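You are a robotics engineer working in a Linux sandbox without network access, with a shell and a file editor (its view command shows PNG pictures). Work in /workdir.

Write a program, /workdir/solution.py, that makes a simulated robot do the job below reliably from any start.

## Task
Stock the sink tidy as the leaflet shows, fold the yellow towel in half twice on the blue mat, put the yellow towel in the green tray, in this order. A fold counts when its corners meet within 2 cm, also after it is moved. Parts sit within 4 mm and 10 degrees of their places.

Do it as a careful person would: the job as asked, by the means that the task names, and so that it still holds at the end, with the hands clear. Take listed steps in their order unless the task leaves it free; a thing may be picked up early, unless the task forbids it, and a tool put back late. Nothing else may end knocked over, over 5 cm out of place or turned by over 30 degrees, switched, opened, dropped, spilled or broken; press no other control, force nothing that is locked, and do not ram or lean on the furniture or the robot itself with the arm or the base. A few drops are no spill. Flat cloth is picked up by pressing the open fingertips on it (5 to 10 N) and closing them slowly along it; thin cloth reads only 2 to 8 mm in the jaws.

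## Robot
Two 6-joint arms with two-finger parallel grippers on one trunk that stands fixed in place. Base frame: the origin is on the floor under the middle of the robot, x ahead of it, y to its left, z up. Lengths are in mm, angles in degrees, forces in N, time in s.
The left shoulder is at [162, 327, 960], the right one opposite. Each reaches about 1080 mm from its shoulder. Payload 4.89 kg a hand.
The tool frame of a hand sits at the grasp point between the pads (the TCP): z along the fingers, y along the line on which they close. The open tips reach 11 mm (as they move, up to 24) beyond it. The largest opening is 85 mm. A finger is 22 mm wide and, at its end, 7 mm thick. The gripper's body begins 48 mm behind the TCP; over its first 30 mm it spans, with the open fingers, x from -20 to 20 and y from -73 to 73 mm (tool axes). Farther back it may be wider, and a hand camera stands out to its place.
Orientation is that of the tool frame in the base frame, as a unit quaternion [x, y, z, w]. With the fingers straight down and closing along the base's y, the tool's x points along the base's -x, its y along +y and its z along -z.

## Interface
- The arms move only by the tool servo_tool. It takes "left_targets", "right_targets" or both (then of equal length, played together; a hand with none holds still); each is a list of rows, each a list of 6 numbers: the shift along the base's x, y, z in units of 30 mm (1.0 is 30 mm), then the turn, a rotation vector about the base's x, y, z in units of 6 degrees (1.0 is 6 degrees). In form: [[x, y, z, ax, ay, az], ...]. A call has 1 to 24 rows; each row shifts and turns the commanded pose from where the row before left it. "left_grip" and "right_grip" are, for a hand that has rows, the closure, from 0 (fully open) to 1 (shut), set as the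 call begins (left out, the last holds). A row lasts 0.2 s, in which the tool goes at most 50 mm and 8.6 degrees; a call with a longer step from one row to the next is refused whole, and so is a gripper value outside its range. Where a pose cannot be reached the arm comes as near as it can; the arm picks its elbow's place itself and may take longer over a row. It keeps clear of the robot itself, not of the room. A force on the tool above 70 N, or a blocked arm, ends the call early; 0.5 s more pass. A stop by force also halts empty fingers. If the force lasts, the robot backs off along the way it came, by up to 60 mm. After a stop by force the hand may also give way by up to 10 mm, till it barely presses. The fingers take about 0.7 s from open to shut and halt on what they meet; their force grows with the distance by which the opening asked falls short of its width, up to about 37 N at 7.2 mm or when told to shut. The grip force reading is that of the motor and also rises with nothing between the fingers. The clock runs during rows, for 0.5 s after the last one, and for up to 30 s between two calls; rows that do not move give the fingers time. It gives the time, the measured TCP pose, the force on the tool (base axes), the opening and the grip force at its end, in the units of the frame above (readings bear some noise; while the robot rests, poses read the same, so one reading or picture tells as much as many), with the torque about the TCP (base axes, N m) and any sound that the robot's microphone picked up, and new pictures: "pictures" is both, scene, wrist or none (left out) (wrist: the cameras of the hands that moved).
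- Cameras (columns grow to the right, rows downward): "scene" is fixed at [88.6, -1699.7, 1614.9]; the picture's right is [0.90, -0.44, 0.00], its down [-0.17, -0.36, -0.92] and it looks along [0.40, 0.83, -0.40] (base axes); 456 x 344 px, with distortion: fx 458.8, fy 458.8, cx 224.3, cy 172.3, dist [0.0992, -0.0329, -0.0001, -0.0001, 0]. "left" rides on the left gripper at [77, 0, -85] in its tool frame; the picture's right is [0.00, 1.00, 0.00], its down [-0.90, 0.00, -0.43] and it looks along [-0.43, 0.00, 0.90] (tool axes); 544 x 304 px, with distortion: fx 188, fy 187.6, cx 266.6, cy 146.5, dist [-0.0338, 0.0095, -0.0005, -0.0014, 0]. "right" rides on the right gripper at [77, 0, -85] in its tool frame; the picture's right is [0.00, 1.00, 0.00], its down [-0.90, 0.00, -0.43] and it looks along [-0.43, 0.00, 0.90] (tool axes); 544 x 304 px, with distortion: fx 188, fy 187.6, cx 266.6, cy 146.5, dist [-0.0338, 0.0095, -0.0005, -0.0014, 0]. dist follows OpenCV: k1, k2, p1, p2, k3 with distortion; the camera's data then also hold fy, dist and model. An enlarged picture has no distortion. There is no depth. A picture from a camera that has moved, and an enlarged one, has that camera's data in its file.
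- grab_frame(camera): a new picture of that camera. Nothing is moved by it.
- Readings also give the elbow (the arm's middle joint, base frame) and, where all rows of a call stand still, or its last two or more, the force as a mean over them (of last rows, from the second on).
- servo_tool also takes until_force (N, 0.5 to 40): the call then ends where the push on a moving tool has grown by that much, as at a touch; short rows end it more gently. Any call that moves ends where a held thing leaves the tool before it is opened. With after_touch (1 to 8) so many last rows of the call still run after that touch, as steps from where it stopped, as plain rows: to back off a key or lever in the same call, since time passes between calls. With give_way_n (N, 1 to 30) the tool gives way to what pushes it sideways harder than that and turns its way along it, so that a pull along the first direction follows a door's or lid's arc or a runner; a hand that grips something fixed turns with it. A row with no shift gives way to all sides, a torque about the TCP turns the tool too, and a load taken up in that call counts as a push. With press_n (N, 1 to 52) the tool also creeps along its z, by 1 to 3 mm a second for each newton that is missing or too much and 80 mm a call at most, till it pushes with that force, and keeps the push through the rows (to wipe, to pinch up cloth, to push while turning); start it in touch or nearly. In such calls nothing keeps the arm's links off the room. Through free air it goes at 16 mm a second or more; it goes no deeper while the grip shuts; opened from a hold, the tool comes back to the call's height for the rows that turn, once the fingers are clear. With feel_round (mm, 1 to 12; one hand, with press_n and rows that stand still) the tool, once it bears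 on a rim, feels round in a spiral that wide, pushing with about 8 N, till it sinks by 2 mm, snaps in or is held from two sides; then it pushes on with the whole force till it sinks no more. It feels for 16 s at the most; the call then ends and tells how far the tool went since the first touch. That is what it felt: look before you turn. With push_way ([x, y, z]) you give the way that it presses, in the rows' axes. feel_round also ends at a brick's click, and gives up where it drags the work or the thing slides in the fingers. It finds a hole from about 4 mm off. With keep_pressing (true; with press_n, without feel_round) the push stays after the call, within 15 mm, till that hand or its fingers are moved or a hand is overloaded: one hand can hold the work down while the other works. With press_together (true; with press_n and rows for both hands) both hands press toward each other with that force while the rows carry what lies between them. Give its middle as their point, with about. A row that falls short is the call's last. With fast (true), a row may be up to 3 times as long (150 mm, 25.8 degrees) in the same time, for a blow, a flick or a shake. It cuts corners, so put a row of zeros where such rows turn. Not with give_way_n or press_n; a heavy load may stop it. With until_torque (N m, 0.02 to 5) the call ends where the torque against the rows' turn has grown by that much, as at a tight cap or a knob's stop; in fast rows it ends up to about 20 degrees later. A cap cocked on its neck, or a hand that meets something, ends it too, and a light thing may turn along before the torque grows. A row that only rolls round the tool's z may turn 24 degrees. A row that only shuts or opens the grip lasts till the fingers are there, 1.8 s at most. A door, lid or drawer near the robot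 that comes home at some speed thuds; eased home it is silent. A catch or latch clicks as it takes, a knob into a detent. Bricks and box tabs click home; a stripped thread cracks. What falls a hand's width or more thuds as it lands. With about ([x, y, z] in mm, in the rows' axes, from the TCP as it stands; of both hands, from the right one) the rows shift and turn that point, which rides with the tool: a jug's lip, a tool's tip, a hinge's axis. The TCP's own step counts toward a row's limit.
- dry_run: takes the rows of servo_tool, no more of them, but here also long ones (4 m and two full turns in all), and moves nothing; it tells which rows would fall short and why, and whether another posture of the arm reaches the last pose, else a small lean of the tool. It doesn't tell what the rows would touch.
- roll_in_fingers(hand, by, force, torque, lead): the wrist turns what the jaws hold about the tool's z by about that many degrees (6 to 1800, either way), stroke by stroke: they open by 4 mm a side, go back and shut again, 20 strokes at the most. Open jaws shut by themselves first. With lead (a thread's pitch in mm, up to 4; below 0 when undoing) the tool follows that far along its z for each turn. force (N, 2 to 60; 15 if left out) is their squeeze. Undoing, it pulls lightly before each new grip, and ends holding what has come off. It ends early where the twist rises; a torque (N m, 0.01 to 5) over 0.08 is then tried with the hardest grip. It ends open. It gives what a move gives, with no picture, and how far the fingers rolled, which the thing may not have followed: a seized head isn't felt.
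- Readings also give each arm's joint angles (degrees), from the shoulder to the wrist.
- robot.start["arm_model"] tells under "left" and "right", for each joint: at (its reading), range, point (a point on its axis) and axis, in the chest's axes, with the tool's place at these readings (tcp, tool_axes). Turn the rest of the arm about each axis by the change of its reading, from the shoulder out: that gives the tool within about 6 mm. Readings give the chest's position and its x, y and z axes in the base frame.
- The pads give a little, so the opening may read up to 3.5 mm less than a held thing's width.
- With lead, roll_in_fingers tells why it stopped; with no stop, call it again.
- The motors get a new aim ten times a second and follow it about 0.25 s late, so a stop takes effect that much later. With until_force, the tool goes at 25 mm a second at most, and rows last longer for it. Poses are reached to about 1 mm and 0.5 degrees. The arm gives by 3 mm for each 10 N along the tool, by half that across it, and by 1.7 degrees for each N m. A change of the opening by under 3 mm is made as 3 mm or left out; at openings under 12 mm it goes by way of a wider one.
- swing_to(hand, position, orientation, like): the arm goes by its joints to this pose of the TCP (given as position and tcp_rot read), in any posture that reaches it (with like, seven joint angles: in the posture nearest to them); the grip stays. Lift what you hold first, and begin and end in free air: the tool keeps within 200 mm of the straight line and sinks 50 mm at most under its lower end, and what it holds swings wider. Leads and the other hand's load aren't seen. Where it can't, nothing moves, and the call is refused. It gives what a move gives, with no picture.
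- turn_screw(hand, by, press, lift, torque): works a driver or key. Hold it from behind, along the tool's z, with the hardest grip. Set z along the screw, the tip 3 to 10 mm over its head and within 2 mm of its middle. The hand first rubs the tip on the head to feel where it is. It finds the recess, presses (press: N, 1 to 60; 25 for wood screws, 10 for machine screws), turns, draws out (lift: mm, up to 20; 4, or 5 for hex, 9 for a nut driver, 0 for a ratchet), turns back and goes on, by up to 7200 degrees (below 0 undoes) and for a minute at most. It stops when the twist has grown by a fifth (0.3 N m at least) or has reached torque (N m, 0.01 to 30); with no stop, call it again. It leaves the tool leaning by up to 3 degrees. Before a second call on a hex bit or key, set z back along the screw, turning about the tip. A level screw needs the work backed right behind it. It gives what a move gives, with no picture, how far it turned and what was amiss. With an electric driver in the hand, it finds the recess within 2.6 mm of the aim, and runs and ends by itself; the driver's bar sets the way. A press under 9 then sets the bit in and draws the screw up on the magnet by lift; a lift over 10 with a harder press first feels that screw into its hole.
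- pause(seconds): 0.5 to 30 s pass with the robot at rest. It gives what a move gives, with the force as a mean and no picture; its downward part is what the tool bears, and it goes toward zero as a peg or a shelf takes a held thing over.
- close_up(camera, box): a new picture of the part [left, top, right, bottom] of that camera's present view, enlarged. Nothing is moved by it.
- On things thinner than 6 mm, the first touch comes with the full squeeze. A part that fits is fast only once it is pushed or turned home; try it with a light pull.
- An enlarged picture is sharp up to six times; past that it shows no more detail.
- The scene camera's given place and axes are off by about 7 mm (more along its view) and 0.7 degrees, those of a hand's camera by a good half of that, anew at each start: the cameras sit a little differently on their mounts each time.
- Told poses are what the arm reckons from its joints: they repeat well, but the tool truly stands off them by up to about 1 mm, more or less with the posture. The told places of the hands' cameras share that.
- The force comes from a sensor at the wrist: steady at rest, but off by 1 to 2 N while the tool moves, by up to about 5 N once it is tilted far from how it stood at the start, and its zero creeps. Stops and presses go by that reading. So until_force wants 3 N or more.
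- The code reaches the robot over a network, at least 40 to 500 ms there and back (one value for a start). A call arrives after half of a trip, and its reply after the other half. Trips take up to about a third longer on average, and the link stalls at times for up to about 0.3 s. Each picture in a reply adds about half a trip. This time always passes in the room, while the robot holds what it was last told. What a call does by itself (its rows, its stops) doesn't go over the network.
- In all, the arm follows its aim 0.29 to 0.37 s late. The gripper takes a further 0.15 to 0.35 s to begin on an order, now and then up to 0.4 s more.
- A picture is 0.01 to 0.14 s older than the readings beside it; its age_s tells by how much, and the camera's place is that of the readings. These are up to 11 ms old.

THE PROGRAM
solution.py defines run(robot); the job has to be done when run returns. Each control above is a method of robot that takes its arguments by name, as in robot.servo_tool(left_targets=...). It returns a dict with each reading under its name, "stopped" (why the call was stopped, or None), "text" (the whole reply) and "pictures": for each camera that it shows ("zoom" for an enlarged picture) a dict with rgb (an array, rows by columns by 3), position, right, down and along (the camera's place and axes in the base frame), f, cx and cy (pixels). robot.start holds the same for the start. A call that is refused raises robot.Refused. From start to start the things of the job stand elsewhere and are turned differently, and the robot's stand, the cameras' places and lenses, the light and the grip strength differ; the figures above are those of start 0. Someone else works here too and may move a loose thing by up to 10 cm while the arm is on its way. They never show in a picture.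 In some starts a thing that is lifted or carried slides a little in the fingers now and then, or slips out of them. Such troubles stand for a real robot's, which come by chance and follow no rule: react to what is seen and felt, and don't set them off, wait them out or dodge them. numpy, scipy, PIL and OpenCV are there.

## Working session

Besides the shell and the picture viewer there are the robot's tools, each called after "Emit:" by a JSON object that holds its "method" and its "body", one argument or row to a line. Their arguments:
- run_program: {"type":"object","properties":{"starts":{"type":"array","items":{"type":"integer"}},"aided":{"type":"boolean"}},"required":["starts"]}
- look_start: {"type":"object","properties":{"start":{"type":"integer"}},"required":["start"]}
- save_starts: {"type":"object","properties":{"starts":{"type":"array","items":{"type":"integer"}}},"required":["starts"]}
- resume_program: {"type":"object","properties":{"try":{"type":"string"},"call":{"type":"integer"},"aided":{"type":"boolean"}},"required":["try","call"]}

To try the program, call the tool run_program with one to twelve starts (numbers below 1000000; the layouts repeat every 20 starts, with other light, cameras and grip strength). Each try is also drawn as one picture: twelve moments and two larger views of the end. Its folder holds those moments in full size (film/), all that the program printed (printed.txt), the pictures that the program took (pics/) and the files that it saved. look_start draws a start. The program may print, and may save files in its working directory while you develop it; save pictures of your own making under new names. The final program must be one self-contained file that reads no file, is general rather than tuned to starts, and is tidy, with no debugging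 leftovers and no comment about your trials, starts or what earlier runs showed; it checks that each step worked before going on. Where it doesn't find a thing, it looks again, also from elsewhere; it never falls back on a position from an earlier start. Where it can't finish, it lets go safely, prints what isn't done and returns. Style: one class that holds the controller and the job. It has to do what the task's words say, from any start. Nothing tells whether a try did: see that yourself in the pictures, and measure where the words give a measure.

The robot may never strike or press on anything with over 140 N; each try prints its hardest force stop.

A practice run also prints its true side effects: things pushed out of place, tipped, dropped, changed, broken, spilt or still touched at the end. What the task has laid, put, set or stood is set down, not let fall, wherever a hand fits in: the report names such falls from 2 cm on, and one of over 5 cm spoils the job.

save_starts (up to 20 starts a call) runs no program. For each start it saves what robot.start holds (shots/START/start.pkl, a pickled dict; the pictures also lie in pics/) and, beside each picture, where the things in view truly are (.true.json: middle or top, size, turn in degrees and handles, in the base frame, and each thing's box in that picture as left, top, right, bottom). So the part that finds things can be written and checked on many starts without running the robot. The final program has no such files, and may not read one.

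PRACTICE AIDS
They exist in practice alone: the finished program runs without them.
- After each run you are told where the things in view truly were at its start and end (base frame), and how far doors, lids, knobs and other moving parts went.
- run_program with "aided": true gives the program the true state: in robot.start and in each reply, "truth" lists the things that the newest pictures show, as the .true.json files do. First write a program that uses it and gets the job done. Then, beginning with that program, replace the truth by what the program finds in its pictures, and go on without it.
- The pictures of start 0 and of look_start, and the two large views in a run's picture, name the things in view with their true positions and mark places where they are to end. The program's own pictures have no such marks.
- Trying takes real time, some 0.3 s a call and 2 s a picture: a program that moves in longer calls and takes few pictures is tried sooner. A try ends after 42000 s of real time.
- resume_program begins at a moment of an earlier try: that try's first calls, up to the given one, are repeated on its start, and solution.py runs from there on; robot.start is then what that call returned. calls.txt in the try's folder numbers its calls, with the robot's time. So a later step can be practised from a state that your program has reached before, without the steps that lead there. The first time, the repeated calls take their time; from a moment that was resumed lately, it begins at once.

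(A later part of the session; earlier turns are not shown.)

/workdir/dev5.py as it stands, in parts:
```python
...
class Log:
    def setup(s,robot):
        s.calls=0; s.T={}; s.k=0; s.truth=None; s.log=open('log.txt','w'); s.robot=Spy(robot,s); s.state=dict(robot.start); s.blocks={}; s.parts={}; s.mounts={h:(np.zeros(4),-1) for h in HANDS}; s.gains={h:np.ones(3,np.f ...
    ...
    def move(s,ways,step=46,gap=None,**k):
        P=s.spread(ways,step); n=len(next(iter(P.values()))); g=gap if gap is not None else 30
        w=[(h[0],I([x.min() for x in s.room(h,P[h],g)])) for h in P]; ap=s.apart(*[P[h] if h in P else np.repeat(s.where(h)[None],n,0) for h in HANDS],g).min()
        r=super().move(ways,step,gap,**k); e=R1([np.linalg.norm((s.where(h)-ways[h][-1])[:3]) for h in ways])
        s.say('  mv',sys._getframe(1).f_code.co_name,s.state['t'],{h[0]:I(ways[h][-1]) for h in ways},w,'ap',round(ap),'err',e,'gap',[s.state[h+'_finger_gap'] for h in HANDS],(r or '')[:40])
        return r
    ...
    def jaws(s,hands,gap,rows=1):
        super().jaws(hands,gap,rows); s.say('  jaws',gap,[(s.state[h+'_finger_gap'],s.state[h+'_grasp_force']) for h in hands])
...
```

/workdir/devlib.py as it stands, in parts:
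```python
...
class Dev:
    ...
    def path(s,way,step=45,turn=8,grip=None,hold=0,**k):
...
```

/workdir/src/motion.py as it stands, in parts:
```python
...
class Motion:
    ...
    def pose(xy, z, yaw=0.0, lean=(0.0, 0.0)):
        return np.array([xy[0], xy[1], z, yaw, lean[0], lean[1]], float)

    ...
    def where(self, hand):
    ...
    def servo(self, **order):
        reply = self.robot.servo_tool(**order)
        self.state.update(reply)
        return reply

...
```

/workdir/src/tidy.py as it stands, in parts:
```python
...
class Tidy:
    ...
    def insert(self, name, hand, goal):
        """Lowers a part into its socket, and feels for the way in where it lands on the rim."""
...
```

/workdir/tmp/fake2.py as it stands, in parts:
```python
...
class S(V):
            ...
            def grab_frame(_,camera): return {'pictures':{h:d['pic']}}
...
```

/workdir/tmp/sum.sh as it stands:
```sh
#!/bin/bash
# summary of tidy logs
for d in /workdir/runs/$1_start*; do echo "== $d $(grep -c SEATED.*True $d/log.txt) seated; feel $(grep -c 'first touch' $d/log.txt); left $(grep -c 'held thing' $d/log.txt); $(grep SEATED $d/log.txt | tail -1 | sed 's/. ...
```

Emit:
{"method": "run_program", "body": {
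  "starts": [140,141,142,143,144,145,146,147,148,149],
  "aided": true
}}

```text
start 140: the program ran to its end; ended at 170 s after 107 calls; force stops 0; side effects: none; picture: runs/028_start140/film.png
truly, at the start (base frame, mm): white sink tidy middle [868.0, 110.0, 762.0], turned -85.0 degrees; small dish soap bottle middle [986.0, 213.0, 808.0], turned -85.0 degrees; wooden palm brush middle [908.0, 206.0, 775.0], turned 95.0 degrees; black sink stopper middle [835.0, 200.0, 760.0], turned 95.0 degrees; blue scouring block middle [773.0, 194.0, 765.0], turned -85.0 degrees; pink soap bar middle [718.0, 189.0, 764.0], turned -85.0 degrees; yellow towel middle [837.0, -178.0, 760.0], its own corners [[784.0, -105.0, 743.0], [948.0, -95.0, 742.0], [913.0, -183.0, 767.0], [741.0, -262.0, 741.0]], 25% lying open; linen tray top [834.0, -457.0, 744.0], turned -68.0 degrees; small brown tray middle [862.0, 160.0, 746.0], turned -85.0 degrees; green tray middle [834.0, -457.0, 754.0], turned -68.0 degrees
truly, at the end (base frame, mm): white sink tidy middle [868.0, 110.0, 762.0], turned -85.0 degrees; small dish soap bottle middle [976.0, 121.0, 815.0], turned -85.0 degrees; wooden palm brush middle [913.0, 115.0, 782.0], turned 95.0 degrees; black sink stopper middle [855.0, 109.0, 767.0], turned 95.0 degrees; blue scouring block middle [802.0, 104.0, 772.0], turned -85.0 degrees; pink soap bar middle [753.0, 100.0, 771.0], turned -85.0 degrees; yellow towel middle [837.0, -178.0, 760.0], its own corners [[784.0, -105.0, 743.0], [948.0, -95.0, 742.0], [913.0, -183.0, 767.0], [741.0, -262.0, 741.0]], 25% lying open; linen tray top [834.0, -457.0, 744.0], turned -68.0 degrees
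a move ended early: stopped in row 4 (left hand): the held thing left the tool; the commanded pose is now the measured one
the block is no longer where it was
the block was not gripped

start 141: the program ran to its end; ended at 159 s after 88 calls; force stops 0; side effects: none; picture: runs/028_start141/film.png
truly, at the start (base frame, mm): white sink tidy middle [856.0, 110.0, 762.0], turned -91.0 degrees; small dish soap bottle middle [985.0, 199.0, 808.0], turned -91.0 degrees; wooden palm brush middle [907.0, 201.0, 775.0], turned 89.0 degrees; black sink stopper middle [833.0, 202.0, 760.0], turned 89.0 degrees; blue scouring block middle [771.0, 203.0, 765.0], turned -91.0 degrees; pink soap bar middle [716.0, 204.0, 764.0], turned -91.0 degrees; yellow towel middle [837.0, -178.0, 760.0], its own corners [[784.0, -105.0, 743.0], [948.0, -95.0, 742.0], [913.0, -183.0, 767.0], [741.0, -262.0, 741.0]], 25% lying open; linen tray top [805.0, -458.0, 744.0], turned -75.0 degrees
truly, at the end (base frame, mm): white sink tidy middle [854.0, 108.0, 762.0], turned -91.0 degrees; small dish soap bottle middle [963.0, 107.0, 815.0], turned -91.0 degrees; wooden palm brush middle [900.0, 108.0, 782.0], turned 91.0 degrees; black sink stopper middle [841.0, 109.0, 767.0], turned 89.0 degrees; blue scouring block middle [789.0, 110.0, 772.0], turned -90.0 degrees; pink soap bar middle [738.0, 110.0, 771.0], turned -91.0 degrees; yellow towel middle [837.0, -178.0, 760.0], its own corners [[784.0, -105.0, 743.0], [948.0, -95.0, 742.0], [913.0, -183.0, 767.0], [741.0, -262.0, 741.0]], 25% lying open; linen tray top [805.0, -458.0, 744.0], turned -75.0 degrees
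truly, parts that move: brown pizza box lid flap turns from 90 (shut) to 0 (open) degrees: 0 at the start, 0 to 0 on the way, 0 at the end; brown pizza box left lid wing turns from 90 (shut) to 0 (open) degrees: 0 at the start, 0 to 0 on the way, 0 at the end; brown pizza box lid turns from 90 (shut) to 0 (open) degrees: 0 at the start, 0 to 0 on the way, 0 at the end; brown pizza box right lid wing turns from 90 (shut) to 0 (open) degrees: 0 at the start, 0 to 0 on the way, 0 at the end
the brush is no longer where it was

start 142: the program ran to its end; ended at 158 s after 105 calls; force stops 0; side effects: none; picture: runs/028_start142/film.png
truly, at the start (base frame, mm): white sink tidy middle [844.0, 131.0, 762.0], turned -101.0 degrees; small dish soap bottle middle [986.0, 198.0, 808.0], turned -101.0 degrees; wooden palm brush middle [910.0, 212.0, 775.0], turned 79.0 degrees; black sink stopper middle [837.0, 226.0, 760.0], turned 79.0 degrees; blue scouring block middle [776.0, 238.0, 765.0], turned -101.0 degrees; pink soap bar middle [722.0, 248.0, 764.0], turned -101.0 degrees; yellow towel middle [837.0, -177.0, 760.0], its own corners [[784.0, -105.0, 743.0], [948.0, -94.0, 742.0], [913.0, -183.0, 767.0], [742.0, -261.0, 741.0]], 25% lying open; linen tray top [798.0, -419.0, 744.0], turned -96.0 degrees; green tray middle [798.0, -419.0, 754.0], turned -96.0 degrees; small brown tray middle [853.0, 180.0, 746.0], turned -101.0 degrees
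truly, at the end (base frame, mm): white sink tidy middle [845.0, 131.0, 762.0], turned -101.0 degrees; small dish soap bottle middle [952.0, 110.0, 815.0], turned -101.0 degrees; wooden palm brush middle [890.0, 122.0, 782.0], turned 79.0 degrees; black sink stopper middle [832.0, 133.0, 767.0], turned 79.0 degrees; blue scouring block middle [780.0, 143.0, 772.0], turned -101.0 degrees; pink soap bar middle [828.0, 244.0, 756.0], turned -36.0 degrees; yellow towel middle [837.0, -177.0, 760.0], its own corners [[784.0, -105.0, 743.0], [948.0, -94.0, 742.0], [913.0, -183.0, 767.0], [742.0, -261.0, 741.0]], 25% lying open; linen tray top [798.0, -419.0, 744.0], turned -96.0 degrees; small brown tray middle [853.0, 180.0, 746.0], turned -101.0 degrees; sink tidy leaflet middle [1210.0, 90.0, 873.0], turned -89.0 degrees
a move ended early: stopped in row 7 (left hand): the held thing left the tool; the commanded pose is now the measured one
the soap was not gripped
the soap was not gripped
the soap was not gripped
Traceback (most recent call last):
  File "solution.py", line 6, in run
    try: j.survey(); j.stock_tidy()
                     ~~~~~~~~~~~~^^
  File "/workdir/src/tidy.py", line 177, in stock_tidy
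    raise Trouble(f"the {name} is not in the tidy")
motion.Trouble: the soap is not in the tidy

start 143: the program ran to its end; ended at 113 s after 81 calls; force stops 0; side effects: none; picture: runs/028_start143/film.png
truly, at the start (base frame, mm): white sink tidy middle [442.0, -69.0, 762.0], turned 0.0 degrees; small dish soap bottle middle [350.0, 58.0, 808.0], turned 0.0 degrees; wooden palm brush middle [350.0, -20.0, 775.0], turned 180.0 degrees; black sink stopper middle [350.0, -94.0, 760.0], turned 180.0 degrees; blue scouring block middle [350.0, -156.0, 765.0], turned 0.0 degrees; pink soap bar middle [350.0, -211.0, 764.0], turned 0.0 degrees; yellow towel middle [728.0, -13.0, 760.0], its own corners [[655.0, -66.0, 743.0], [645.0, 98.0, 742.0], [733.0, 63.0, 767.0], [812.0, -109.0, 741.0]], 25% lying open; blue mat top [715.0, 10.0, 740.0], turned 0.0 degrees; linen tray top [1021.0, 18.0, 744.0], turned 26.0 degrees; sink tidy leaflet middle [452.0, 335.0, 873.0], turned 8.0 degrees; pizza box leaflet middle [920.0, 368.0, 873.0], turned 0.0 degrees
truly, at the end (base frame, mm): white sink tidy middle [442.0, -69.0, 762.0], turned 0.0 degrees; small dish soap bottle middle [442.0, 40.0, 815.0], turned 0.0 degrees; wooden palm brush middle [443.0, -23.0, 782.0], turned 180.0 degrees; black sink stopper middle [442.0, -82.0, 767.0], turned 180.0 degrees; blue scouring block middle [442.0, -134.0, 772.0], turned 0.0 degrees; pink soap bar middle [442.0, -186.0, 771.0], turned 0.0 degrees; yellow towel middle [728.0, -13.0, 760.0], its own corners [[655.0, -66.0, 743.0], [645.0, 98.0, 742.0], [733.0, 63.0, 767.0], [812.0, -109.0, 741.0]], 25% lying open; blue mat top [715.0, 10.0, 740.0], turned 0.0 degrees; linen tray top [1021.0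, 18.0, 744.0], turned 26.0 degrees; sink tidy leaflet middle [452.0, 335.0, 873.0], turned 8.0 degrees

start 144: the program ran to its end; ended at 164 s after 102 calls; force stops 0; side effects: none; picture: runs/028_start144/film.png
truly, at the start (base frame, mm): white sink tidy middle [815.0, 54.0, 762.0], turned -89.0 degrees; small dish soap bottle middle [940.0, 148.0, 808.0], turned -89.0 degrees; wooden palm brush middle [862.0, 147.0, 775.0], turned 91.0 degrees; black sink stopper middle [788.0, 146.0, 760.0], turned 91.0 degrees; blue scouring block middle [726.0, 145.0, 765.0], turned -89.0 degrees; pink soap bar middle [671.0, 144.0, 764.0], turned -89.0 degrees; yellow towel middle [837.0, -227.0, 760.0], its own corners [[784.0, -155.0, 743.0], [948.0, -144.0, 742.0], [913.0, -233.0, 767.0], [742.0, -311.0, 741.0]], 25% lying open; linen tray top [854.0, -522.0, 744.0], turned -90.0 degrees; small brown tray middle [813.0, 104.0, 746.0], turned -89.0 degrees; green tray middle [854.0, -522.0, 754.0], turned -90.0 degrees
truly, at the end (base frame, mm): white sink tidy middle [815.0, 54.0, 762.0], turned -89.0 degrees; small dish soap bottle middle [924.0, 55.0, 815.0], turned -89.0 degrees; wooden palm brush middle [860.0, 55.0, 782.0], turned 91.0 degrees; black sink stopper middle [801.0, 55.0, 767.0], turned 91.0 degrees; blue scouring block middle [750.0, 53.0, 772.0], turned -89.0 degrees; pink soap bar middle [698.0, 52.0, 771.0], turned -89.0 degrees; yellow towel middle [837.0, -227.0, 760.0], its own corners [[784.0, -155.0, 743.0], [948.0, -144.0, 742.0], [913.0, -233.0, 767.0], [742.0, -311.0, 741.0]], 25% lying open; linen tray top [854.0, -522.0, 744.0], turned -90.0 degrees
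truly, parts that move: brown pizza box left lid wing turns from 90 (shut) to 0 (open) degrees: 0 at the start, 0 to 0 on the way, 0 at the end; brown pizza box lid flap turns from 90 (shut) to 0 (open) degrees: 0 at the start, 0 to 0 on the way, 0 at the end; brown pizza box lid turns from 90 (shut) to 0 (open) degrees: 0 at the start, 0 to 0 on the way, 0 at the end; brown pizza box right lid wing turns from 90 (shut) to 0 (open) degrees: 0 at the start, 0 to 0 on the way, 0 at the end
a move ended early: stopped in row 5 (left hand): the held thing left the tool; the commanded pose is now the measured one
a move ended early: stopped in row 5 (left hand): the held thing left the tool; the commanded pose is now the measured one

start 145: the program ran to its end; ended at 29 s after 19 calls; force stops 0; side effects: none; picture: runs/028_start145/film.png
truly, at the start (base frame, mm): white sink tidy middle [838.0, 20.0, 762.0], turned -87.0 degrees; small dish soap bottle middle [960.0, 118.0, 808.0], turned -87.0 degrees; wooden palm brush middle [882.0, 114.0, 775.0], turned 93.0 degrees; black sink stopper middle [808.0, 110.0, 760.0], turned 93.0 degrees; blue scouring block middle [747.0, 107.0, 765.0], turned -87.0 degrees; pink soap bar middle [692.0, 104.0, 764.0], turned -87.0 degrees; yellow towel middle [837.0, -277.0, 760.0], its own corners [[784.0, -205.0, 743.0], [948.0, -194.0, 742.0], [913.0, -283.0, 767.0], [742.0, -361.0, 741.0]], 25% lying open; blue mat top [860.0, -265.0, 740.0], turned -90.0 degrees; linen tray top [819.0, -536.0, 744.0], turned -114.0 degrees; green tray middle [819.0, -536.0, 754.0], turned -114.0 degrees
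truly, at the end (base frame, mm): white sink tidy middle [838.0, 20.0, 762.0], turned -87.0 degrees; small dish soap bottle middle [960.0, 118.0, 808.0], turned -87.0 degrees; wooden palm brush middle [882.0, 114.0, 775.0], turned 93.0 degrees; black sink stopper middle [808.0, 110.0, 760.0], turned 93.0 degrees; blue scouring block middle [747.0, 107.0, 765.0], turned -87.0 degrees; pink soap bar middle [692.0, 104.0, 764.0], turned -87.0 degrees; yellow towel middle [837.0, -277.0, 760.0], its own corners [[784.0, -205.0, 743.0], [948.0, -194.0, 742.0], [913.0, -283.0, 767.0], [742.0, -361.0, 741.0]], 25% lying open; linen tray top [819.0, -536.0, 744.0], turned -114.0 degrees; small brown tray middle [835.0, 70.0, 746.0], turned -87.0 degrees
~~~~~~~~~~~^^
  File "/workdir/src/tidy.py", line 163, in stock_tidy
    self.overview(hand, [])
    ~~~~~~~~~~~~~^^^^^^^^^^
  File "/workdir/src/tidy.py", line 37, in overview
    raise Trouble("the tidy or one of its parts was not found")
motion.Trouble: the tidy or one of its parts was not found

start 146: the program ran to its end; ended at 179 s after 104 calls; force stops 0; side effects: none; picture: runs/028_start146/film.png
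truly, at the start (base frame, mm): white sink tidy middle [424.0, 12.0, 762.0], turned 9.0 degrees; small dish soap bottle middle [313.0, 123.0, 808.0], turned 9.0 degrees; wooden palm brush middle [325.0, 46.0, 775.0], turned -171.0 degrees; black sink stopper middle [337.0, -27.0, 760.0], turned -171.0 degrees; blue scouring block middle [347.0, -88.0, 765.0], turned 9.0 degrees; pink soap bar middle [355.0, -142.0, 764.0], turned 9.0 degrees; yellow towel middle [728.0, -13.0, 760.0], its own corners [[655.0, -66.0, 743.0], [645.0, 98.0, 742.0], [733.0, 63.0, 767.0], [812.0, -109.0, 741.0]], 25% lying open; blue mat top [715.0, 10.0, 740.0], turned 0.0 degrees; linen tray top [966.0, -46.0, 744.0], turned -3.0 degrees; sink tidy leaflet middle [457.0, 329.0, 873.0], turned -5.0 degrees; pizza box leaflet middle [920.0, 368.0, 873.0], turned 0.0 degrees; small brown tray middle [375.0, 3.0, 746.0], turned 9.0 degrees
truly, at the end (base frame, mm): white sink tidy middle [422.0, 13.0, 762.0], turned 9.0 degrees; small dish soap bottle middle [404.0, 119.0, 815.0], turned 9.0 degrees; wooden palm brush middle [414.0, 57.0, 782.0], turned -169.0 degrees; black sink stopper middle [424.0, 0.0, 767.0], turned -170.0 degrees; blue scouring block middle [431.0, -45.0, 777.0], turned 9.0 degrees; pink soap bar middle [355.0, -142.0, 764.0], turned 9.0 degrees; yellow towel middle [728.0, -13.0, 760.0], its own corners [[655.0, -66.0, 743.0], [645.0, 98.0, 742.0], [733.0, 63.0, 767.0], [812.0, -109.0, 741.0]], 25% lying open; blue mat top [715.0, 10.0, 740.0], turned 0.0 degrees; linen tray top [966.0, -46.0, 744.0], turned -3.0 degrees; small brown tray middle [375.0, 4.0, 746.0], turned 9.0 degrees; sink tidy leaflet middle [457.0, 329.0, 873.0], turned -5.0 degrees
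the block slipped out of the fingers
the block is no longer where it was
the block is no longer where it was
Traceback (most recent call last):
  File "solution.py", line 6, in run
    try: j.survey(); j.stock_tidy()
                     ~~~~~~~~~~~~^^
  File "/workdir/src/tidy.py", line 177, in stock_tidy
    raise Trouble(f"the {name} is not in the tidy")
motion.Trouble: the block is not in the tidy

start 147: the program ran to its end; ended at 138 s after 91 calls; force stops 0; side effects: none; picture: runs/028_start147/film.png
truly, at the start (base frame, mm): white sink tidy middle [795.0, 109.0, 762.0], turned -93.0 degrees; small dish soap bottle middle [927.0, 195.0, 808.0], turned -93.0 degrees; wooden palm brush middle [849.0, 199.0, 775.0], turned 87.0 degrees; black sink stopper middle [775.0, 203.0, 760.0], turned 87.0 degrees; blue scouring block middle [713.0, 206.0, 765.0], turned -93.0 degrees; pink soap bar middle [658.0, 209.0, 764.0], turned -93.0 degrees; yellow towel middle [837.0, -177.0, 760.0], its own corners [[784.0, -105.0, 743.0], [948.0, -94.0, 742.0], [913.0, -183.0, 767.0], [742.0, -261.0, 741.0]], 25% lying open; linen tray top [922.0, -434.0, 744.0], turned -69.0 degrees; small brown tray middle [797.0, 159.0, 746.0], turned -93.0 degrees; green tray middle [922.0, -434.0, 754.0], turned -69.0 degrees
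truly, at the end (base frame, mm): white sink tidy middle [795.0, 109.0, 762.0], turned -93.0 degrees; small dish soap bottle middle [904.0, 104.0, 815.0], turned -93.0 degrees; wooden palm brush middle [841.0, 107.0, 782.0], turned 87.0 degrees; black sink stopper middle [782.0, 110.0, 767.0], turned 87.0 degrees; blue scouring block middle [730.0, 113.0, 772.0], turned -93.0 degrees; pink soap bar middle [680.0, 116.0, 771.0], turned -93.0 degrees; yellow towel middle [837.0, -177.0, 760.0], its own corners [[784.0, -105.0, 743.0], [948.0, -94.0, 742.0], [913.0, -183.0, 767.0], [742.0, -261.0, 741.0]], 25% lying open; linen tray top [922.0, -434.0, 744.0], turned -69.0 degrees
truly, parts that move: brown pizza box left lid wing turns from 90 (shut) to 0 (open) degrees: 0 at the start, 0 to 0 on the way, 0 at the end; brown pizza box lid flap turns from 90 (shut) to 0 (open) degrees: 0 at the start, 0 to 0 on the way, 0 at the end; brown pizza box lid turns from 90 (shut) to 0 (open) degrees: 0 at the start, 0 to 0 on the way, 0 at the end
the block was not gripped

start 148: the program ran to its end; ended at 130 s after 91 calls; force stops 0; side effects: none; picture: runs/028_start148/film.png
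truly, at the start (base frame, mm): white sink tidy middle [788.0, 99.0, 762.0], turned -90.0 degrees; small dish soap bottle middle [915.0, 190.0, 808.0], turned -90.0 degrees; wooden palm brush middle [837.0, 191.0, 775.0], turned 90.0 degrees; black sink stopper middle [763.0, 191.0, 760.0], turned 90.0 degrees; blue scouring block middle [701.0, 191.0, 765.0], turned -90.0 degrees; pink soap bar middle [646.0, 192.0, 764.0], turned -90.0 degrees; yellow towel middle [837.0, -177.0, 760.0], its own corners [[784.0, -105.0, 743.0], [948.0, -94.0, 742.0], [913.0, -183.0, 767.0], [742.0, -261.0, 741.0]], 25% lying open; linen tray top [801.0, -553.0, 744.0], turned -67.0 degrees; green tray middle [801.0, -553.0, 754.0], turned -67.0 degrees
truly, at the end (base frame, mm): white sink tidy middle [788.0, 99.0, 762.0], turned -90.0 degrees; small dish soap bottle middle [897.0, 99.0, 815.0], turned -90.0 degrees; wooden palm brush middle [833.0, 98.0, 782.0], turned 90.0 degrees; black sink stopper middle [775.0, 99.0, 767.0], turned 89.0 degrees; blue scouring block middle [723.0, 99.0, 772.0], turned -90.0 degrees; pink soap bar middle [672.0, 100.0, 771.0], turned -90.0 degrees; yellow towel middle [837.0, -177.0, 760.0], its own corners [[784.0, -105.0, 743.0], [948.0, -94.0, 742.0], [913.0, -183.0, 767.0], [742.0, -261.0, 741.0]], 25% lying open; linen tray top [801.0, -553.0, 744.0], turned -67.0 degrees
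truly, parts that move: brown pizza box left lid wing turns from 90 (shut) to 0 (open) degrees: 0 at the start, 0 to 0 on the way, 0 at the end; brown pizza box lid flap turns from 90 (shut) to 0 (open) degrees: 0 at the start, 0 to 0 on the way, 0 at the end; brown pizza box lid turns from 90 (shut) to 0 (open) degrees: 0 at the start, 0 to 0 on the way, 0 at the end
a move ended early: stopped in row 3 (left hand): the held thing left the tool; the commanded pose is now the measured one

start 149: the program ran to its end; ended at 129 s after 80 calls; force stops 0; side effects: none; picture: runs/028_start149/film.png
truly, at the start (base frame, mm): white sink tidy middle [825.0, 176.0, 762.0], turned -85.0 degrees; small dish soap bottle middle [942.0, 280.0, 808.0], turned -85.0 degrees; wooden palm brush middle [865.0, 272.0, 775.0], turned 95.0 degrees; black sink stopper middle [791.0, 265.0, 760.0], turned 95.0 degrees; blue scouring block middle [729.0, 259.0, 765.0], turned -85.0 degrees; pink soap bar middle [674.0, 254.0, 764.0], turned -85.0 degrees; yellow towel middle [837.0, -128.0, 760.0], its own corners [[784.0, -55.0, 743.0], [948.0, -45.0, 742.0], [913.0, -133.0, 767.0], [741.0, -212.0, 741.0]], 25% lying open; linen tray top [814.0, -485.0, 744.0], turned -88.0 degrees; small brown tray middle [819.0, 226.0, 746.0], turned -85.0 degrees
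truly, at the end (base frame, mm): white sink tidy middle [824.0, 176.0, 762.0], turned -85.0 degrees; small dish soap bottle middle [933.0, 185.0, 815.0], turned -84.0 degrees; wooden palm brush middle [870.0, 180.0, 782.0], turned 96.0 degrees; black sink stopper middle [811.0, 174.0, 767.0], turned 95.0 degrees; blue scouring block middle [759.0, 169.0, 772.0], turned -85.0 degrees; pink soap bar middle [709.0, 165.0, 771.0], turned -85.0 degrees; yellow towel middle [837.0, -128.0, 760.0], its own corners [[784.0, -55.0, 743.0], [948.0, -45.0, 742.0], [913.0, -133.0, 767.0], [741.0, -212.0, 741.0]], 25% lying open; linen tray top [814.0, -485.0, 744.0], turned -88.0 degrees
truly, parts that move: brown pizza box lid flap turns from 90 (shut) to 0 (open) degrees: 0 at the start, 0 to 0 on the way, 0 at the end; brown pizza box left lid wing turns from 90 (shut) to 0 (open) degrees: 0 at the start, 0 to 0 on the way, 0 at the end; brown pizza box lid turns from 90 (shut) to 0 (open) degrees: 0 at the start, 0 to 0 on the way, 0 at the end; brown pizza box right lid wing turns from 90 (shut) to 0 (open) degrees: 0 at the start, 0 to 0 on the way, 0 at the end
```

```bash
/workdir/tmp/sum.sh 028
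```

```text
== /workdir/runs/028_start140 5 seated; feel 0; left 3; 164.8
a move ended early: stopped in row 4 (left hand): the held thing left the tool; the commanded pose is now the measured one
the block is no longer where it was
the block was not gripped
== /workdir/runs/028_start141 5 seated; feel 1; left 1; 153.5
the brush is no longer where it was
== /workdir/runs/028_start142 4 seated; feel 0; left 1; 87.7
a move ended early: stopped in row 7 (left hand): the held thing left the tool; the commanded pose is now the measured one
the soap was not gripped
the soap was not gripped
the soap was not gripped
motion.Trouble: the soap is not in the tidy

== /workdir/runs/028_start143 5 seated; feel 1; left 0; 108.1
== /workdir/runs/028_start144 5 seated; feel 0; left 6; 159.1
a move ended early: stopped in row 5 (left hand): the held thing left the tool; the commanded pose is now the measured one
a move ended early: stopped in row 5 (left hand): the held thing left the tool; the commanded pose is now the measured one
== /workdir/runs/028_start145 0 seated; feel 0; left 0; 
~~~~~~~~~~~^^
motion.Trouble: the tidy or one of its parts was not found

== /workdir/runs/028_start146 3 seated; feel 1; left 1; 132.7
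the block slipped out of the fingers
the block is no longer where it was
the block is no longer where it was
motion.Trouble: the block is not in the tidy

== /workdir/runs/028_start147 5 seated; feel 0; left 0; 132.8
the block was not gripped
== /workdir/runs/028_start148 5 seated; feel 0; left 4; 125.2
a move ended early: stopped in row 3 (left hand): the held thing left the tool; the commanded pose is now the measured one
== /workdir/runs/028_start149 5 seated; feel 0; left 0; 123.6
```

```bash
cd /workdir && for s in 140 141 142 144 146 147 148; do echo == $s; grep -E "TOOK|held thing|SEATED|jaws (43|39|47)|None|first touch" runs/028_start$s/log.txt | grep -v "mv " | cut -c1-110; done; grep -E "part|tidy|mount" runs/028_start145/log.txt | cut -c1-100
```

```text
== 140
  jaws 39 [(42.3, 17.2)]
TOOK bottle (0, 18) 42.3 17.2
SEATED bottle True [-1.1, 1.5] [751.0, 879.0] 0 t 40.0
  jaws 47 [(49.3, 17.3)]
TOOK brush (0, 6) 49.3 17.3
SEATED brush True [-1.0, 1.1] [751.0, 813.0] 0 t 59.5
TOOK stopper (0, 0) 13.9 20.3
SEATED stopper True [-0.9, 0.1] [751.0, 783.0] 0 t 77.3
  jaws 43 [(42.9, 1.9)]
   ! 87.0 stopped in row 1 (left hand): the held thing left the tool; the comman []
  jaws 39 [(40.9, 9.5)]
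TOOK block (0, 0) 40.9 9.5
   ! 88.4 stopped in row 4 (left hand): the held thing left the tool; the comman []
   part block None score 0.0 0.02
  jaws 43 [(43.5, 1.7)]
   ! 116.2 stopped in row 1 (left hand): the held thing left the tool; the comman []
  jaws 39 [(48.7, 0.0)]
  jaws 43 [(43.5, 1.5)]
  jaws 39 [(40.0, 4.1)]
TOOK block (0, 0) 40.0 4.1
SEATED block True [-2.3, -0.2] [751.0, 793.0] 0 t 145.4
  jaws 43 [(48.1, 19.5)]
TOOK soap (0, 0) 48.1 19.5
SEATED soap True [-0.4, 0.1] [751.0, 791.0] 0 t 164.8
== 141
  jaws 39 [(42.8, 10.0)]
TOOK bottle (0, 18) 42.8 10.0
SEATED bottle True [-1.6, -0.1] [751.0, 879.0] 0 t 40.1
   part brush None score 0.0 -0.01
  jaws 47 [(49.1, 3.4)]
  jaws 43 [(49.1, 19.3)]
TOOK brush (0, 12) 49.1 19.3
SEATED brush True [-1.3, -0.2] [751.0, 813.0] 0 t 82.2
TOOK stopper (0, 0) 14.0 13.2
SEATED stopper True [-0.9, 0.8] [751.0, 783.0] 0 t 100.3
  jaws 43 [(44.0, 2.8)]
  jaws 39 [(41.2, 5.2)]
TOOK block (0, 0) 41.2 5.2
   ! 130.9 stopped in row 3 (left hand): the held thing left the tool; the comman ['the left tool went since t
SEATED block True [-1.0, 0.9] [751.0, 793.0] 0 t 133.8
  jaws 43 [(48.0, 21.1)]
TOOK soap (0, 0) 48.0 21.1
SEATED soap True [-1.0, -0.0] [751.0, 791.0] 0 t 153.5
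== 142
  jaws 39 [(42.3, 12.4)]
TOOK bottle (0, 18) 42.3 12.4
SEATED bottle True [0.4, -0.0] [751.0, 879.0] 0 t 36.2
  jaws 47 [(49.3, 17.6)]
TOOK brush (0, 0) 49.3 17.6
SEATED brush True [0.6, -0.1] [751.0, 813.0] 0 t 54.2
TOOK stopper (0, 0) 14.0 16.0
SEATED stopper True [-0.1, -0.3] [751.0, 783.0] 0 t 69.7
  jaws 43 [(43.7, 1.2)]
  jaws 39 [(40.0, 3.6)]
TOOK block (0, 0) 40.0 3.6
SEATED block True [-1.1, -0.4] [751.0, 793.0] 0 t 87.7
  jaws 43 [(47.9, 19.3)]
TOOK soap (0, 0) 47.9 19.3
   ! 96.7 stopped in row 7 (left hand): the held thing left the tool; the comman []
  jaws 43 [(43.1, 0.2)]
  jaws 39 [(39.2, 0.0)]
  jaws 43 [(43.1, 0.7)]
  jaws 39 [(39.5, 1.4)]
  jaws 43 [(43.1, 0.1)]
  jaws 39 [(39.2, 0.1)]
== 144
  jaws 39 [(42.4, 18.7)]
TOOK bottle (0, 12) 42.4 18.7
SEATED bottle True [-0.6, -0.9] [751.0, 879.0] 0 t 40.8
  jaws 47 [(49.3, 17.9)]
TOOK brush (0, 0) 49.3 17.9
SEATED brush True [-1.3, 0.2] [751.0, 813.0] 0 t 61.0
TOOK stopper (0, 0) 14.1 23.6
SEATED stopper True [-1.9, 1.2] [751.0, 783.0] 0 t 79.3
  jaws 43 [(43.5, 2.6)]
   ! 89.6 stopped in row 1 (left hand): the held thing left the tool; the comman []
  jaws 39 [(41.3, 4.8)]
TOOK block (0, 0) 41.3 4.8
   ! 91.2 stopped in row 5 (left hand): the held thing left the tool; the comman []
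   ! 107.4 stopped in row 1 (left hand): the held thing left the tool; the comman []
  jaws 43 [(44.5, 2.5)]
   ! 109.0 stopped in row 1 (left hand): the held thing left the tool; the comman []
  jaws 39 [(45.1, 14.9)]
TOOK block (0, 0) 45.1 14.9
   ! 110.8 stopped in row 5 (left hand): the held thing left the tool; the comman []
  jaws 43 [(42.9, 2.1)]
   ! 128.6 stopped in row 1 (left hand): the held thing left the tool; the comman []
  jaws 39 [(40.3, 4.8)]
TOOK block (0, 0) 40.3 4.8
SEATED block True [-1.0, 0.1] [751.0, 793.0] 0 t 139.5
  jaws 43 [(48.0, 24.4)]
TOOK soap (0, 0) 48.0 24.4
SEATED soap True [-2.0, 0.0] [751.0, 791.0] 0 t 159.1
== 146
  jaws 39 [(42.4, 18.4)]
TOOK bottle (0, 0) 42.4 18.4
SEATED bottle True [-1.4, -0.9] [751.0, 879.0] 0 t 43.3
  jaws 47 [(49.2, 18.2)]
TOOK brush (0, 0) 49.2 18.2
   ! 66.0 stopped in row 3 (right hand): it sank and bears again, or is held fro ['the right tool went since t
SEATED brush True [-1.6, 1.0] [751.0, 813.0] 0 t 69.3
TOOK stopper (0, 0) 13.9 21.6
SEATED stopper True [-1.1, 0.1] [751.0, 783.0] 0 t 88.9
  jaws 43 [(43.6, 1.3)]
   ! 99.1 stopped in row 1 (right hand): the held thing left the tool; the comma []
  jaws 39 [(46.0, 10.5)]
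TOOK block (0, 0) 46.0 10.5
  jaws 43 [(43.6, 1.8)]
  jaws 39 [(40.4, 3.1)]
TOOK block (0, 0) 40.4 3.1
   part block None score 0.37 0.26
SEATED block False [5.3, 0.2] [751.0, 803.0] 44 t 132.7
   part block None score 0.34 0.24
   part block None score 0.28 0.19
   part block None score 0.46 0.16
   part block None score 0.36 0.28
   part block None score 0.29 0.18
   part block None score 0.45 0.19
== 147
  jaws 39 [(42.8, 9.7)]
TOOK bottle (0, 6) 42.8 9.7
SEATED bottle True [-0.5, 1.7] [751.0, 879.0] 0 t 37.3
  jaws 47 [(49.1, 3.0)]
  jaws 43 [(49.1, 19.2)]
TOOK brush (0, 0) 49.1 19.2
SEATED brush True [-0.3, 0.4] [751.0, 813.0] 0 t 61.1
TOOK stopper (0, 0) 14.1 12.3
SEATED stopper True [-0.9, 0.3] [751.0, 783.0] 0 t 78.0
  jaws 43 [(46.4, 0.0)]
  jaws 39 [(42.0, 0.1)]
  jaws 43 [(44.3, 2.1)]
  jaws 39 [(40.3, 3.6)]
TOOK block (0, 0) 40.3 3.6
SEATED block True [-1.1, 0.6] [751.0, 793.0] 0 t 114.4
  jaws 43 [(48.1, 20.4)]
TOOK soap (0, 0) 48.1 20.4
SEATED soap True [-0.2, 1.0] [751.0, 791.0] 0 t 132.8
== 148
  jaws 39 [(42.4, 16.4)]
TOOK bottle (0, 6) 42.4 16.4
SEATED bottle True [-0.6, 0.0] [751.0, 879.0] 0 t 37.1
  jaws 47 [(49.1, 17.5)]
TOOK brush (0, 0) 49.1 17.5
SEATED brush True [-1.3, -1.0] [751.0, 813.0] 0 t 55.3
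TOOK stopper (0, 0) 14.0 21.4
SEATED stopper True [-0.9, 0.0] [751.0, 783.0] 0 t 71.3
   ! 78.6 stopped in row 1 (left hand): the held thing left the tool; the comman []
  jaws 43 [(43.5, 1.7)]
   ! 80.4 stopped in row 1 (left hand): the held thing left the tool; the comman []
  jaws 39 [(40.0, 8.8)]
TOOK block (0, 0) 40.0 8.8
   ! 81.6 stopped in row 3 (left hand): the held thing left the tool; the comman []
  jaws 43 [(43.5, 2.2)]
   ! 98.0 stopped in row 1 (left hand): the held thing left the tool; the comman []
  jaws 39 [(42.1, 9.9)]
TOOK block (0, 0) 42.1 9.9
SEATED block True [-1.0, 0.0] [751.0, 793.0] 0 t 108.1
  jaws 43 [(48.1, 21.2)]
TOOK soap (0, 0) 48.1 21.2
SEATED soap True [-1.0, 1.0] [751.0, 791.0] 0 t 125.2
   mount left [-0.5, -3.4, -0.9, 0.5] 0.5 0.5
   mount right [1.7, -4.1, 0.7, -0.2] 0.46 0.46
   mount left [-0.5, -3.4, -0.9, 0.5] 0.5 0.48
   tidy [-1.3, -0.1, 0.2] score 0.93 0.35
   part bottle [-1.1, 0.6, 0.2] score 0.56 0.41
   part brush [-0.5, -0.1, 0.2] score 0.84 0.41
   part stopper [-0.8, 0.4, 0.2] score 0.6 0.41
   part block [-0.6, 0.3, -0.4] score 0.78 0.4
   part soap None score 0.36 0.31
   mount left [-0.4, -3.6, -0.6, 0.3] 0.52 0.52
   tidy [-1.7, -0.1, 0.3] score 0.91 0.34
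   part bottle [-1.8, 0.8, 0.3] score 0.6 0.41
   part brush [-1.2, 0.5, 0.3] score 0.77 0.41
   part stopper [-2.1, 0.0, 0.3] score 0.55 0.37
   part block [-0.5, 0.4, -0.3] score 0.75 0.32
   part soap None score 0.31 0.36
   mount left [-0.6, -3.4, -0.7, 0.5] 0.61 0.61
   tidy [-1.4, 0.3, 0.2] score 0.93 0.36
   part bottle [-1.3, 0.9, 0.2] score 0.52 0.41
   part brush [-0.6, 0.5, 0.2] score 0.85 0.39
   part stopper [-1.1, 1.0, 0.2] score 0.66 0.39
   part block [-1.0, 0.5, -0.2] score 0.78 0.29
   part soap None score 0.28 0.3
    try: j.survey(); j.stock_tidy()
  File "/workdir/src/tidy.py", line 163, in stock_tidy
  File "/workdir/src/tidy.py", line 37, in overview
    raise Trouble("the tidy or one of its parts was not found")
motion.Trouble: the tidy or one of its parts was not found
```

```bash
cd /workdir && cp solution.py tmp/sol_tidy.py && cat > solution.py <<'E'
import sys; sys.path.insert(0,'/workdir')
from dev5 import *
class Job(Log,Motion,Sight,Tidy): pass
def run(robot):
    j=Job(); j.setup(robot); j.say2=j.say; j.say=lambda *a:None
    T={t['name']:t for t in robot.start['truth']}; N='blue scouring block'; h='left'
    t=T[N]
    try:
      for turn,height,sq in [(0,12,3),(0,12,6),(90,12,3),(90,12,6),(90,19,3),(90,19,6),(0,19,3),(0,12,12),(90,12,12),(0,12,40)]:
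        w=48 if turn==0 else 32; yaw=(t['yaw']+90+90)%180-90+turn
        q=j.pose(t['centre'],FOOT+height+(2 if turn else 4),yaw); up=np.array([0,0,45,0,0,0])
        j.move({h:[np.r_[j.where(h)[:2],max(j.where(h)[2],830),j.where(h)[3:]],q+up*1.5,q]},gap=w+14,rest=1)
        out=[]
        def rd(r=None): out.append((j.state[h+'_finger_gap'],j.state[h+'_grasp_force'],'L' if j.state['stopped'] else ''))
        j.jaws([h],w-sq); rd(); j.servo(left_targets=STILL*2); rd()
        j.move({h:[q+up,q+up+[0,-30,0,0,0,0],q+up]},step=25); rd()
        j.robot.grab_frame(camera=h); t=j.T[N]; out.append((t['foot_top_z'],t['tilt']))
        j.move({h:[q]},step=12,rest=1); rd(); j.jaws([h],w+12); j.move({h:[q+up]}); j.robot.grab_frame(camera=h); t=j.T[N]
        j.say2(turn,height,sq,out,t['tilt'])
        if t['tilt']>5: break
    except Exception: j.say2(traceback.format_exc())
E
```

```text
(no output)
```

Emit:
{"method": "run_program", "body": {
  "starts": [140,144,148],
  "aided": true
}}

```text
start 140: the program ran to its end; ended at 42 s after 27 calls; force stops 0; side effects: kit sponge is still touched; picture: runs/029_start140/film.png
truly, at the start (base frame, mm): white sink tidy middle [868.0, 110.0, 762.0], turned -85.0 degrees; small dish soap bottle middle [986.0, 213.0, 808.0], turned -85.0 degrees; wooden palm brush middle [908.0, 206.0, 775.0], turned 95.0 degrees; black sink stopper middle [835.0, 200.0, 760.0], turned 95.0 degrees; blue scouring block middle [773.0, 194.0, 765.0], turned -85.0 degrees; pink soap bar middle [718.0, 189.0, 764.0], turned -85.0 degrees; yellow towel middle [837.0, -178.0, 760.0], its own corners [[784.0, -105.0, 743.0], [948.0, -95.0, 742.0], [913.0, -183.0, 767.0], [741.0, -262.0, 741.0]], 25% lying open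; linen tray top [834.0, -457.0, 744.0], turned -68.0 degrees; small brown tray middle [862.0, 160.0, 746.0], turned -85.0 degrees; green tray middle [834.0, -457.0, 754.0], turned -68.0 degrees
truly, at the end (base frame, mm): white sink tidy middle [868.0, 110.0, 762.0], turned -85.0 degrees; small dish soap bottle middle [986.0, 213.0, 808.0], turned -85.0 degrees; wooden palm brush middle [909.0, 206.0, 775.0], turned 95.0 degrees; black sink stopper middle [756.0, 200.0, 760.0], turned 92.0 degrees; blue scouring block middle [776.0, 191.0, 795.0], turned -85.0 degrees; pink soap bar middle [718.0, 189.0, 764.0], turned -85.0 degrees; yellow towel middle [837.0, -178.0, 760.0], its own corners [[784.0, -105.0, 743.0], [948.0, -95.0, 742.0], [913.0, -183.0, 767.0], [741.0, -262.0, 741.0]], 25% lying open; linen tray top [834.0, -457.0, 744.0], turned -68.0 degrees; small brown tray middle [862.0, 160.0, 746.0], turned -85.0 degrees; sink tidy leaflet middle [1151.0, 69.0, 873.0], turned -89.0 degrees; green tray middle [834.0, -457.0, 754.0], turned -68.0 degrees

start 144: the program ran to its end; ended at 135 s after 90 calls; force stops 0; side effects: none; picture: runs/029_start144/film.png
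truly, at the start (base frame, mm): white sink tidy middle [815.0, 54.0, 762.0], turned -89.0 degrees; small dish soap bottle middle [940.0, 148.0, 808.0], turned -89.0 degrees; wooden palm brush middle [862.0, 147.0, 775.0], turned 91.0 degrees; black sink stopper middle [788.0, 146.0, 760.0], turned 91.0 degrees; blue scouring block middle [726.0, 145.0, 765.0], turned -89.0 degrees; pink soap bar middle [671.0, 144.0, 764.0], turned -89.0 degrees; yellow towel middle [837.0, -227.0, 760.0], its own corners [[784.0, -155.0, 743.0], [948.0, -144.0, 742.0], [913.0, -233.0, 767.0], [742.0, -311.0, 741.0]], 25% lying open; linen tray top [854.0, -522.0, 744.0], turned -90.0 degrees; small brown tray middle [813.0, 104.0, 746.0], turned -89.0 degrees; green tray middle [854.0, -522.0, 754.0], turned -90.0 degrees
truly, at the end (base frame, mm): white sink tidy middle [815.0, 55.0, 762.0], turned -89.0 degrees; small dish soap bottle middle [941.0, 149.0, 808.0], turned -89.0 degrees; wooden palm brush middle [863.0, 148.0, 775.0], turned 91.0 degrees; black sink stopper middle [789.0, 147.0, 760.0], turned 91.0 degrees; blue scouring block middle [726.0, 153.0, 765.0], turned -89.0 degrees; pink soap bar middle [672.0, 145.0, 764.0], turned -89.0 degrees; yellow towel middle [837.0, -227.0, 760.0], its own corners [[784.0, -155.0, 743.0], [948.0, -144.0, 742.0], [913.0, -233.0, 767.0], [742.0, -311.0, 741.0]], 25% lying open; small brown tray middle [813.0, 105.0, 746.0], turned -89.0 degrees; green tray middle [854.0, -522.0, 754.0], turned -90.0 degrees; brown pizza box left lid wing middle [958.0, 49.0, 471.0], turned to 0.0 degrees (shut 90.0, open 0.0)
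truly, parts that move: brown pizza box left lid wing turns from 90 (shut) to 0 (open) degrees: 0 at the start, 0 to 0 on the way, 0 at the end

start 148: the program ran to its end; ended at 118 s after 90 calls; force stops 0; side effects: none; picture: runs/029_start148/film.png
truly, at the start (base frame, mm): white sink tidy middle [788.0, 99.0, 762.0], turned -90.0 degrees; small dish soap bottle middle [915.0, 190.0, 808.0], turned -90.0 degrees; wooden palm brush middle [837.0, 191.0, 775.0], turned 90.0 degrees; black sink stopper middle [763.0, 191.0, 760.0], turned 90.0 degrees; blue scouring block middle [701.0, 191.0, 765.0], turned -90.0 degrees; pink soap bar middle [646.0, 192.0, 764.0], turned -90.0 degrees; yellow towel middle [837.0, -177.0, 760.0], its own corners [[784.0, -105.0, 743.0], [948.0, -94.0, 742.0], [913.0, -183.0, 767.0], [742.0, -261.0, 741.0]], 25% lying open; linen tray top [801.0, -553.0, 744.0], turned -67.0 degrees; green tray middle [801.0, -553.0, 754.0], turned -67.0 degrees
truly, at the end (base frame, mm): white sink tidy middle [788.0, 99.0, 762.0], turned -90.0 degrees; small dish soap bottle middle [915.0, 190.0, 808.0], turned -90.0 degrees; wooden palm brush middle [837.0, 191.0, 775.0], turned 90.0 degrees; black sink stopper middle [763.0, 191.0, 760.0], turned 90.0 degrees; blue scouring block middle [703.0, 193.0, 765.0], turned -90.0 degrees; pink soap bar middle [646.0, 192.0, 764.0], turned -90.0 degrees; yellow towel middle [837.0, -177.0, 760.0], its own corners [[784.0, -105.0, 743.0], [948.0, -94.0, 742.0], [913.0, -183.0, 767.0], [742.0, -261.0, 741.0]], 25% lying open; linen tray top [801.0, -553.0, 744.0], turned -67.0 degrees; small brown tray middle [787.0, 149.0, 746.0], turned -90.0 degrees; green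 tray middle [801.0, -553.0, 754.0], turned -67.0 degrees; brown pizza box left lid wing middle [958.0, 99.0, 471.0], turned to 0.0 degrees (shut 90.0, open 0.0)
truly, parts that move: brown pizza box left lid wing turns from 90 (shut) to 0 (open) degrees: 0 at the start, 0 to 0 on the way, 0 at the end
```

```bash
cd /workdir && cat runs/029_start*/log.txt
```

```text
0 12 3 [(44.4, 1.4, ''), (44.4, 1.1, ''), (44.4, 1.4, ''), ([789.0, 831.0], 0), (44.4, 1.4, '')] 0
0 12 6 [(42.9, 2.0, 'L'), (42.3, 1.8, ''), (42.3, 2.3, ''), ([789.0, 831.0], 1), (42.9, 2.0, '')] 0
90 12 3 [(29.6, 1.6, 'L'), (29.3, 1.3, ''), (29.3, 1.2, ''), ([789.0, 832.0], 0), (30.7, 7.1, '')] 11
0 12 3 [(44.5, 1.8, ''), (44.5, 1.9, ''), (44.5, 2.0, ''), ([788.0, 830.0], 0), (44.8, 2.1, '')] 0
0 12 6 [(43.2, 3.1, 'L'), (42.9, 2.5, ''), (42.9, 2.8, ''), ([790.0, 832.0], 0), (42.9, 2.5, '')] 0
90 12 3 [(29.1, 1.8, ''), (29.6, 2.1, ''), (29.6, 1.6, ''), ([788.0, 831.0], 0), (29.6, 2.0, '')] 0
90 12 6 [(25.9, 6.2, ''), (25.9, 5.8, ''), (25.9, 6.3, ''), ([789.0, 831.0], 0), (25.9, 6.4, '')] 0
90 19 3 [(30.1, 1.8, 'L'), (29.6, 1.5, ''), (29.6, 2.2, ''), ([789.0, 831.0], 0), (29.6, 1.3, '')] 0
90 19 6 [(26.9, 9.0, 'L'), (30.4, 0.4, 'L'), (25.6, 0.2, 'L'), ([744.0, 786.0], 0), (25.9, 2.1, '')] 0
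0 19 3 [(45.1, 1.8, ''), (45.1, 1.6, ''), (45.1, 1.8, ''), ([788.0, 830.0], 0), (45.1, 1.7, '')] 0
0 12 12 [(38.1, 8.0, ''), (38.1, 7.9, ''), (38.1, 7.8, ''), ([787.0, 829.0], 1), (38.1, 8.0, '')] 0
90 12 12 [(22.7, 15.5, ''), (22.7, 14.8, ''), (22.7, 15.1, ''), ([789.0, 831.0], 0), (22.7, 15.1, '')] 0
0 12 40 [(30.1, 36.9, ''), (30.1, 36.8, ''), (30.1, 36.2, ''), ([788.0, 830.0], 0), (30.1, 36.4, '')] 0
0 12 3 [(44.8, 1.3, ''), (44.8, 1.9, ''), (44.8, 1.4, ''), ([789.0, 831.0], 0), (44.8, 1.8, 'L')] 0
0 12 6 [(42.9, 1.8, ''), (42.9, 2.4, ''), (42.9, 2.2, ''), ([788.0, 830.0], 0), (42.9, 2.6, '')] 0
90 12 3 [(29.2, 1.9, ''), (29.2, 2.2, ''), (29.2, 2.4, ''), ([788.0, 830.0], 0), (29.2, 2.2, '')] 0
90 12 6 [(27.3, 3.7, ''), (27.3, 3.9, ''), (27.3, 3.3, ''), ([787.0, 829.0], 0), (27.3, 3.1, '')] 0
90 19 3 [(29.7, 1.9, ''), (29.7, 1.7, ''), (29.7, 1.2, ''), ([788.0, 830.0], 0), (29.7, 1.1, '')] 0
90 19 6 [(25.9, 5.2, ''), (26.5, 4.4, ''), (26.5, 4.7, ''), ([788.0, 831.0], 1), (26.5, 4.8, '')] 0
0 19 3 [(45.1, 1.3, ''), (45.1, 0.8, ''), (45.1, 0.5, ''), ([789.0, 831.0], 1), (45.1, 1.0, '')] 0
0 12 12 [(38.3, 5.4, ''), (38.3, 6.0, ''), (38.3, 5.6, ''), ([788.0, 830.0], 1), (38.3, 6.1, '')] 0
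90 12 12 [(22.7, 11.7, ''), (22.7, 11.9, ''), (22.7, 12.0, ''), ([788.0, 830.0], 0), (22.7, 11.8, '')] 0
0 12 40 [(29.7, 34.2, ''), (29.7, 34.0, ''), (29.7, 34.3, ''), ([788.0, 830.0], 0), (29.7, 34.9, '')] 0
```

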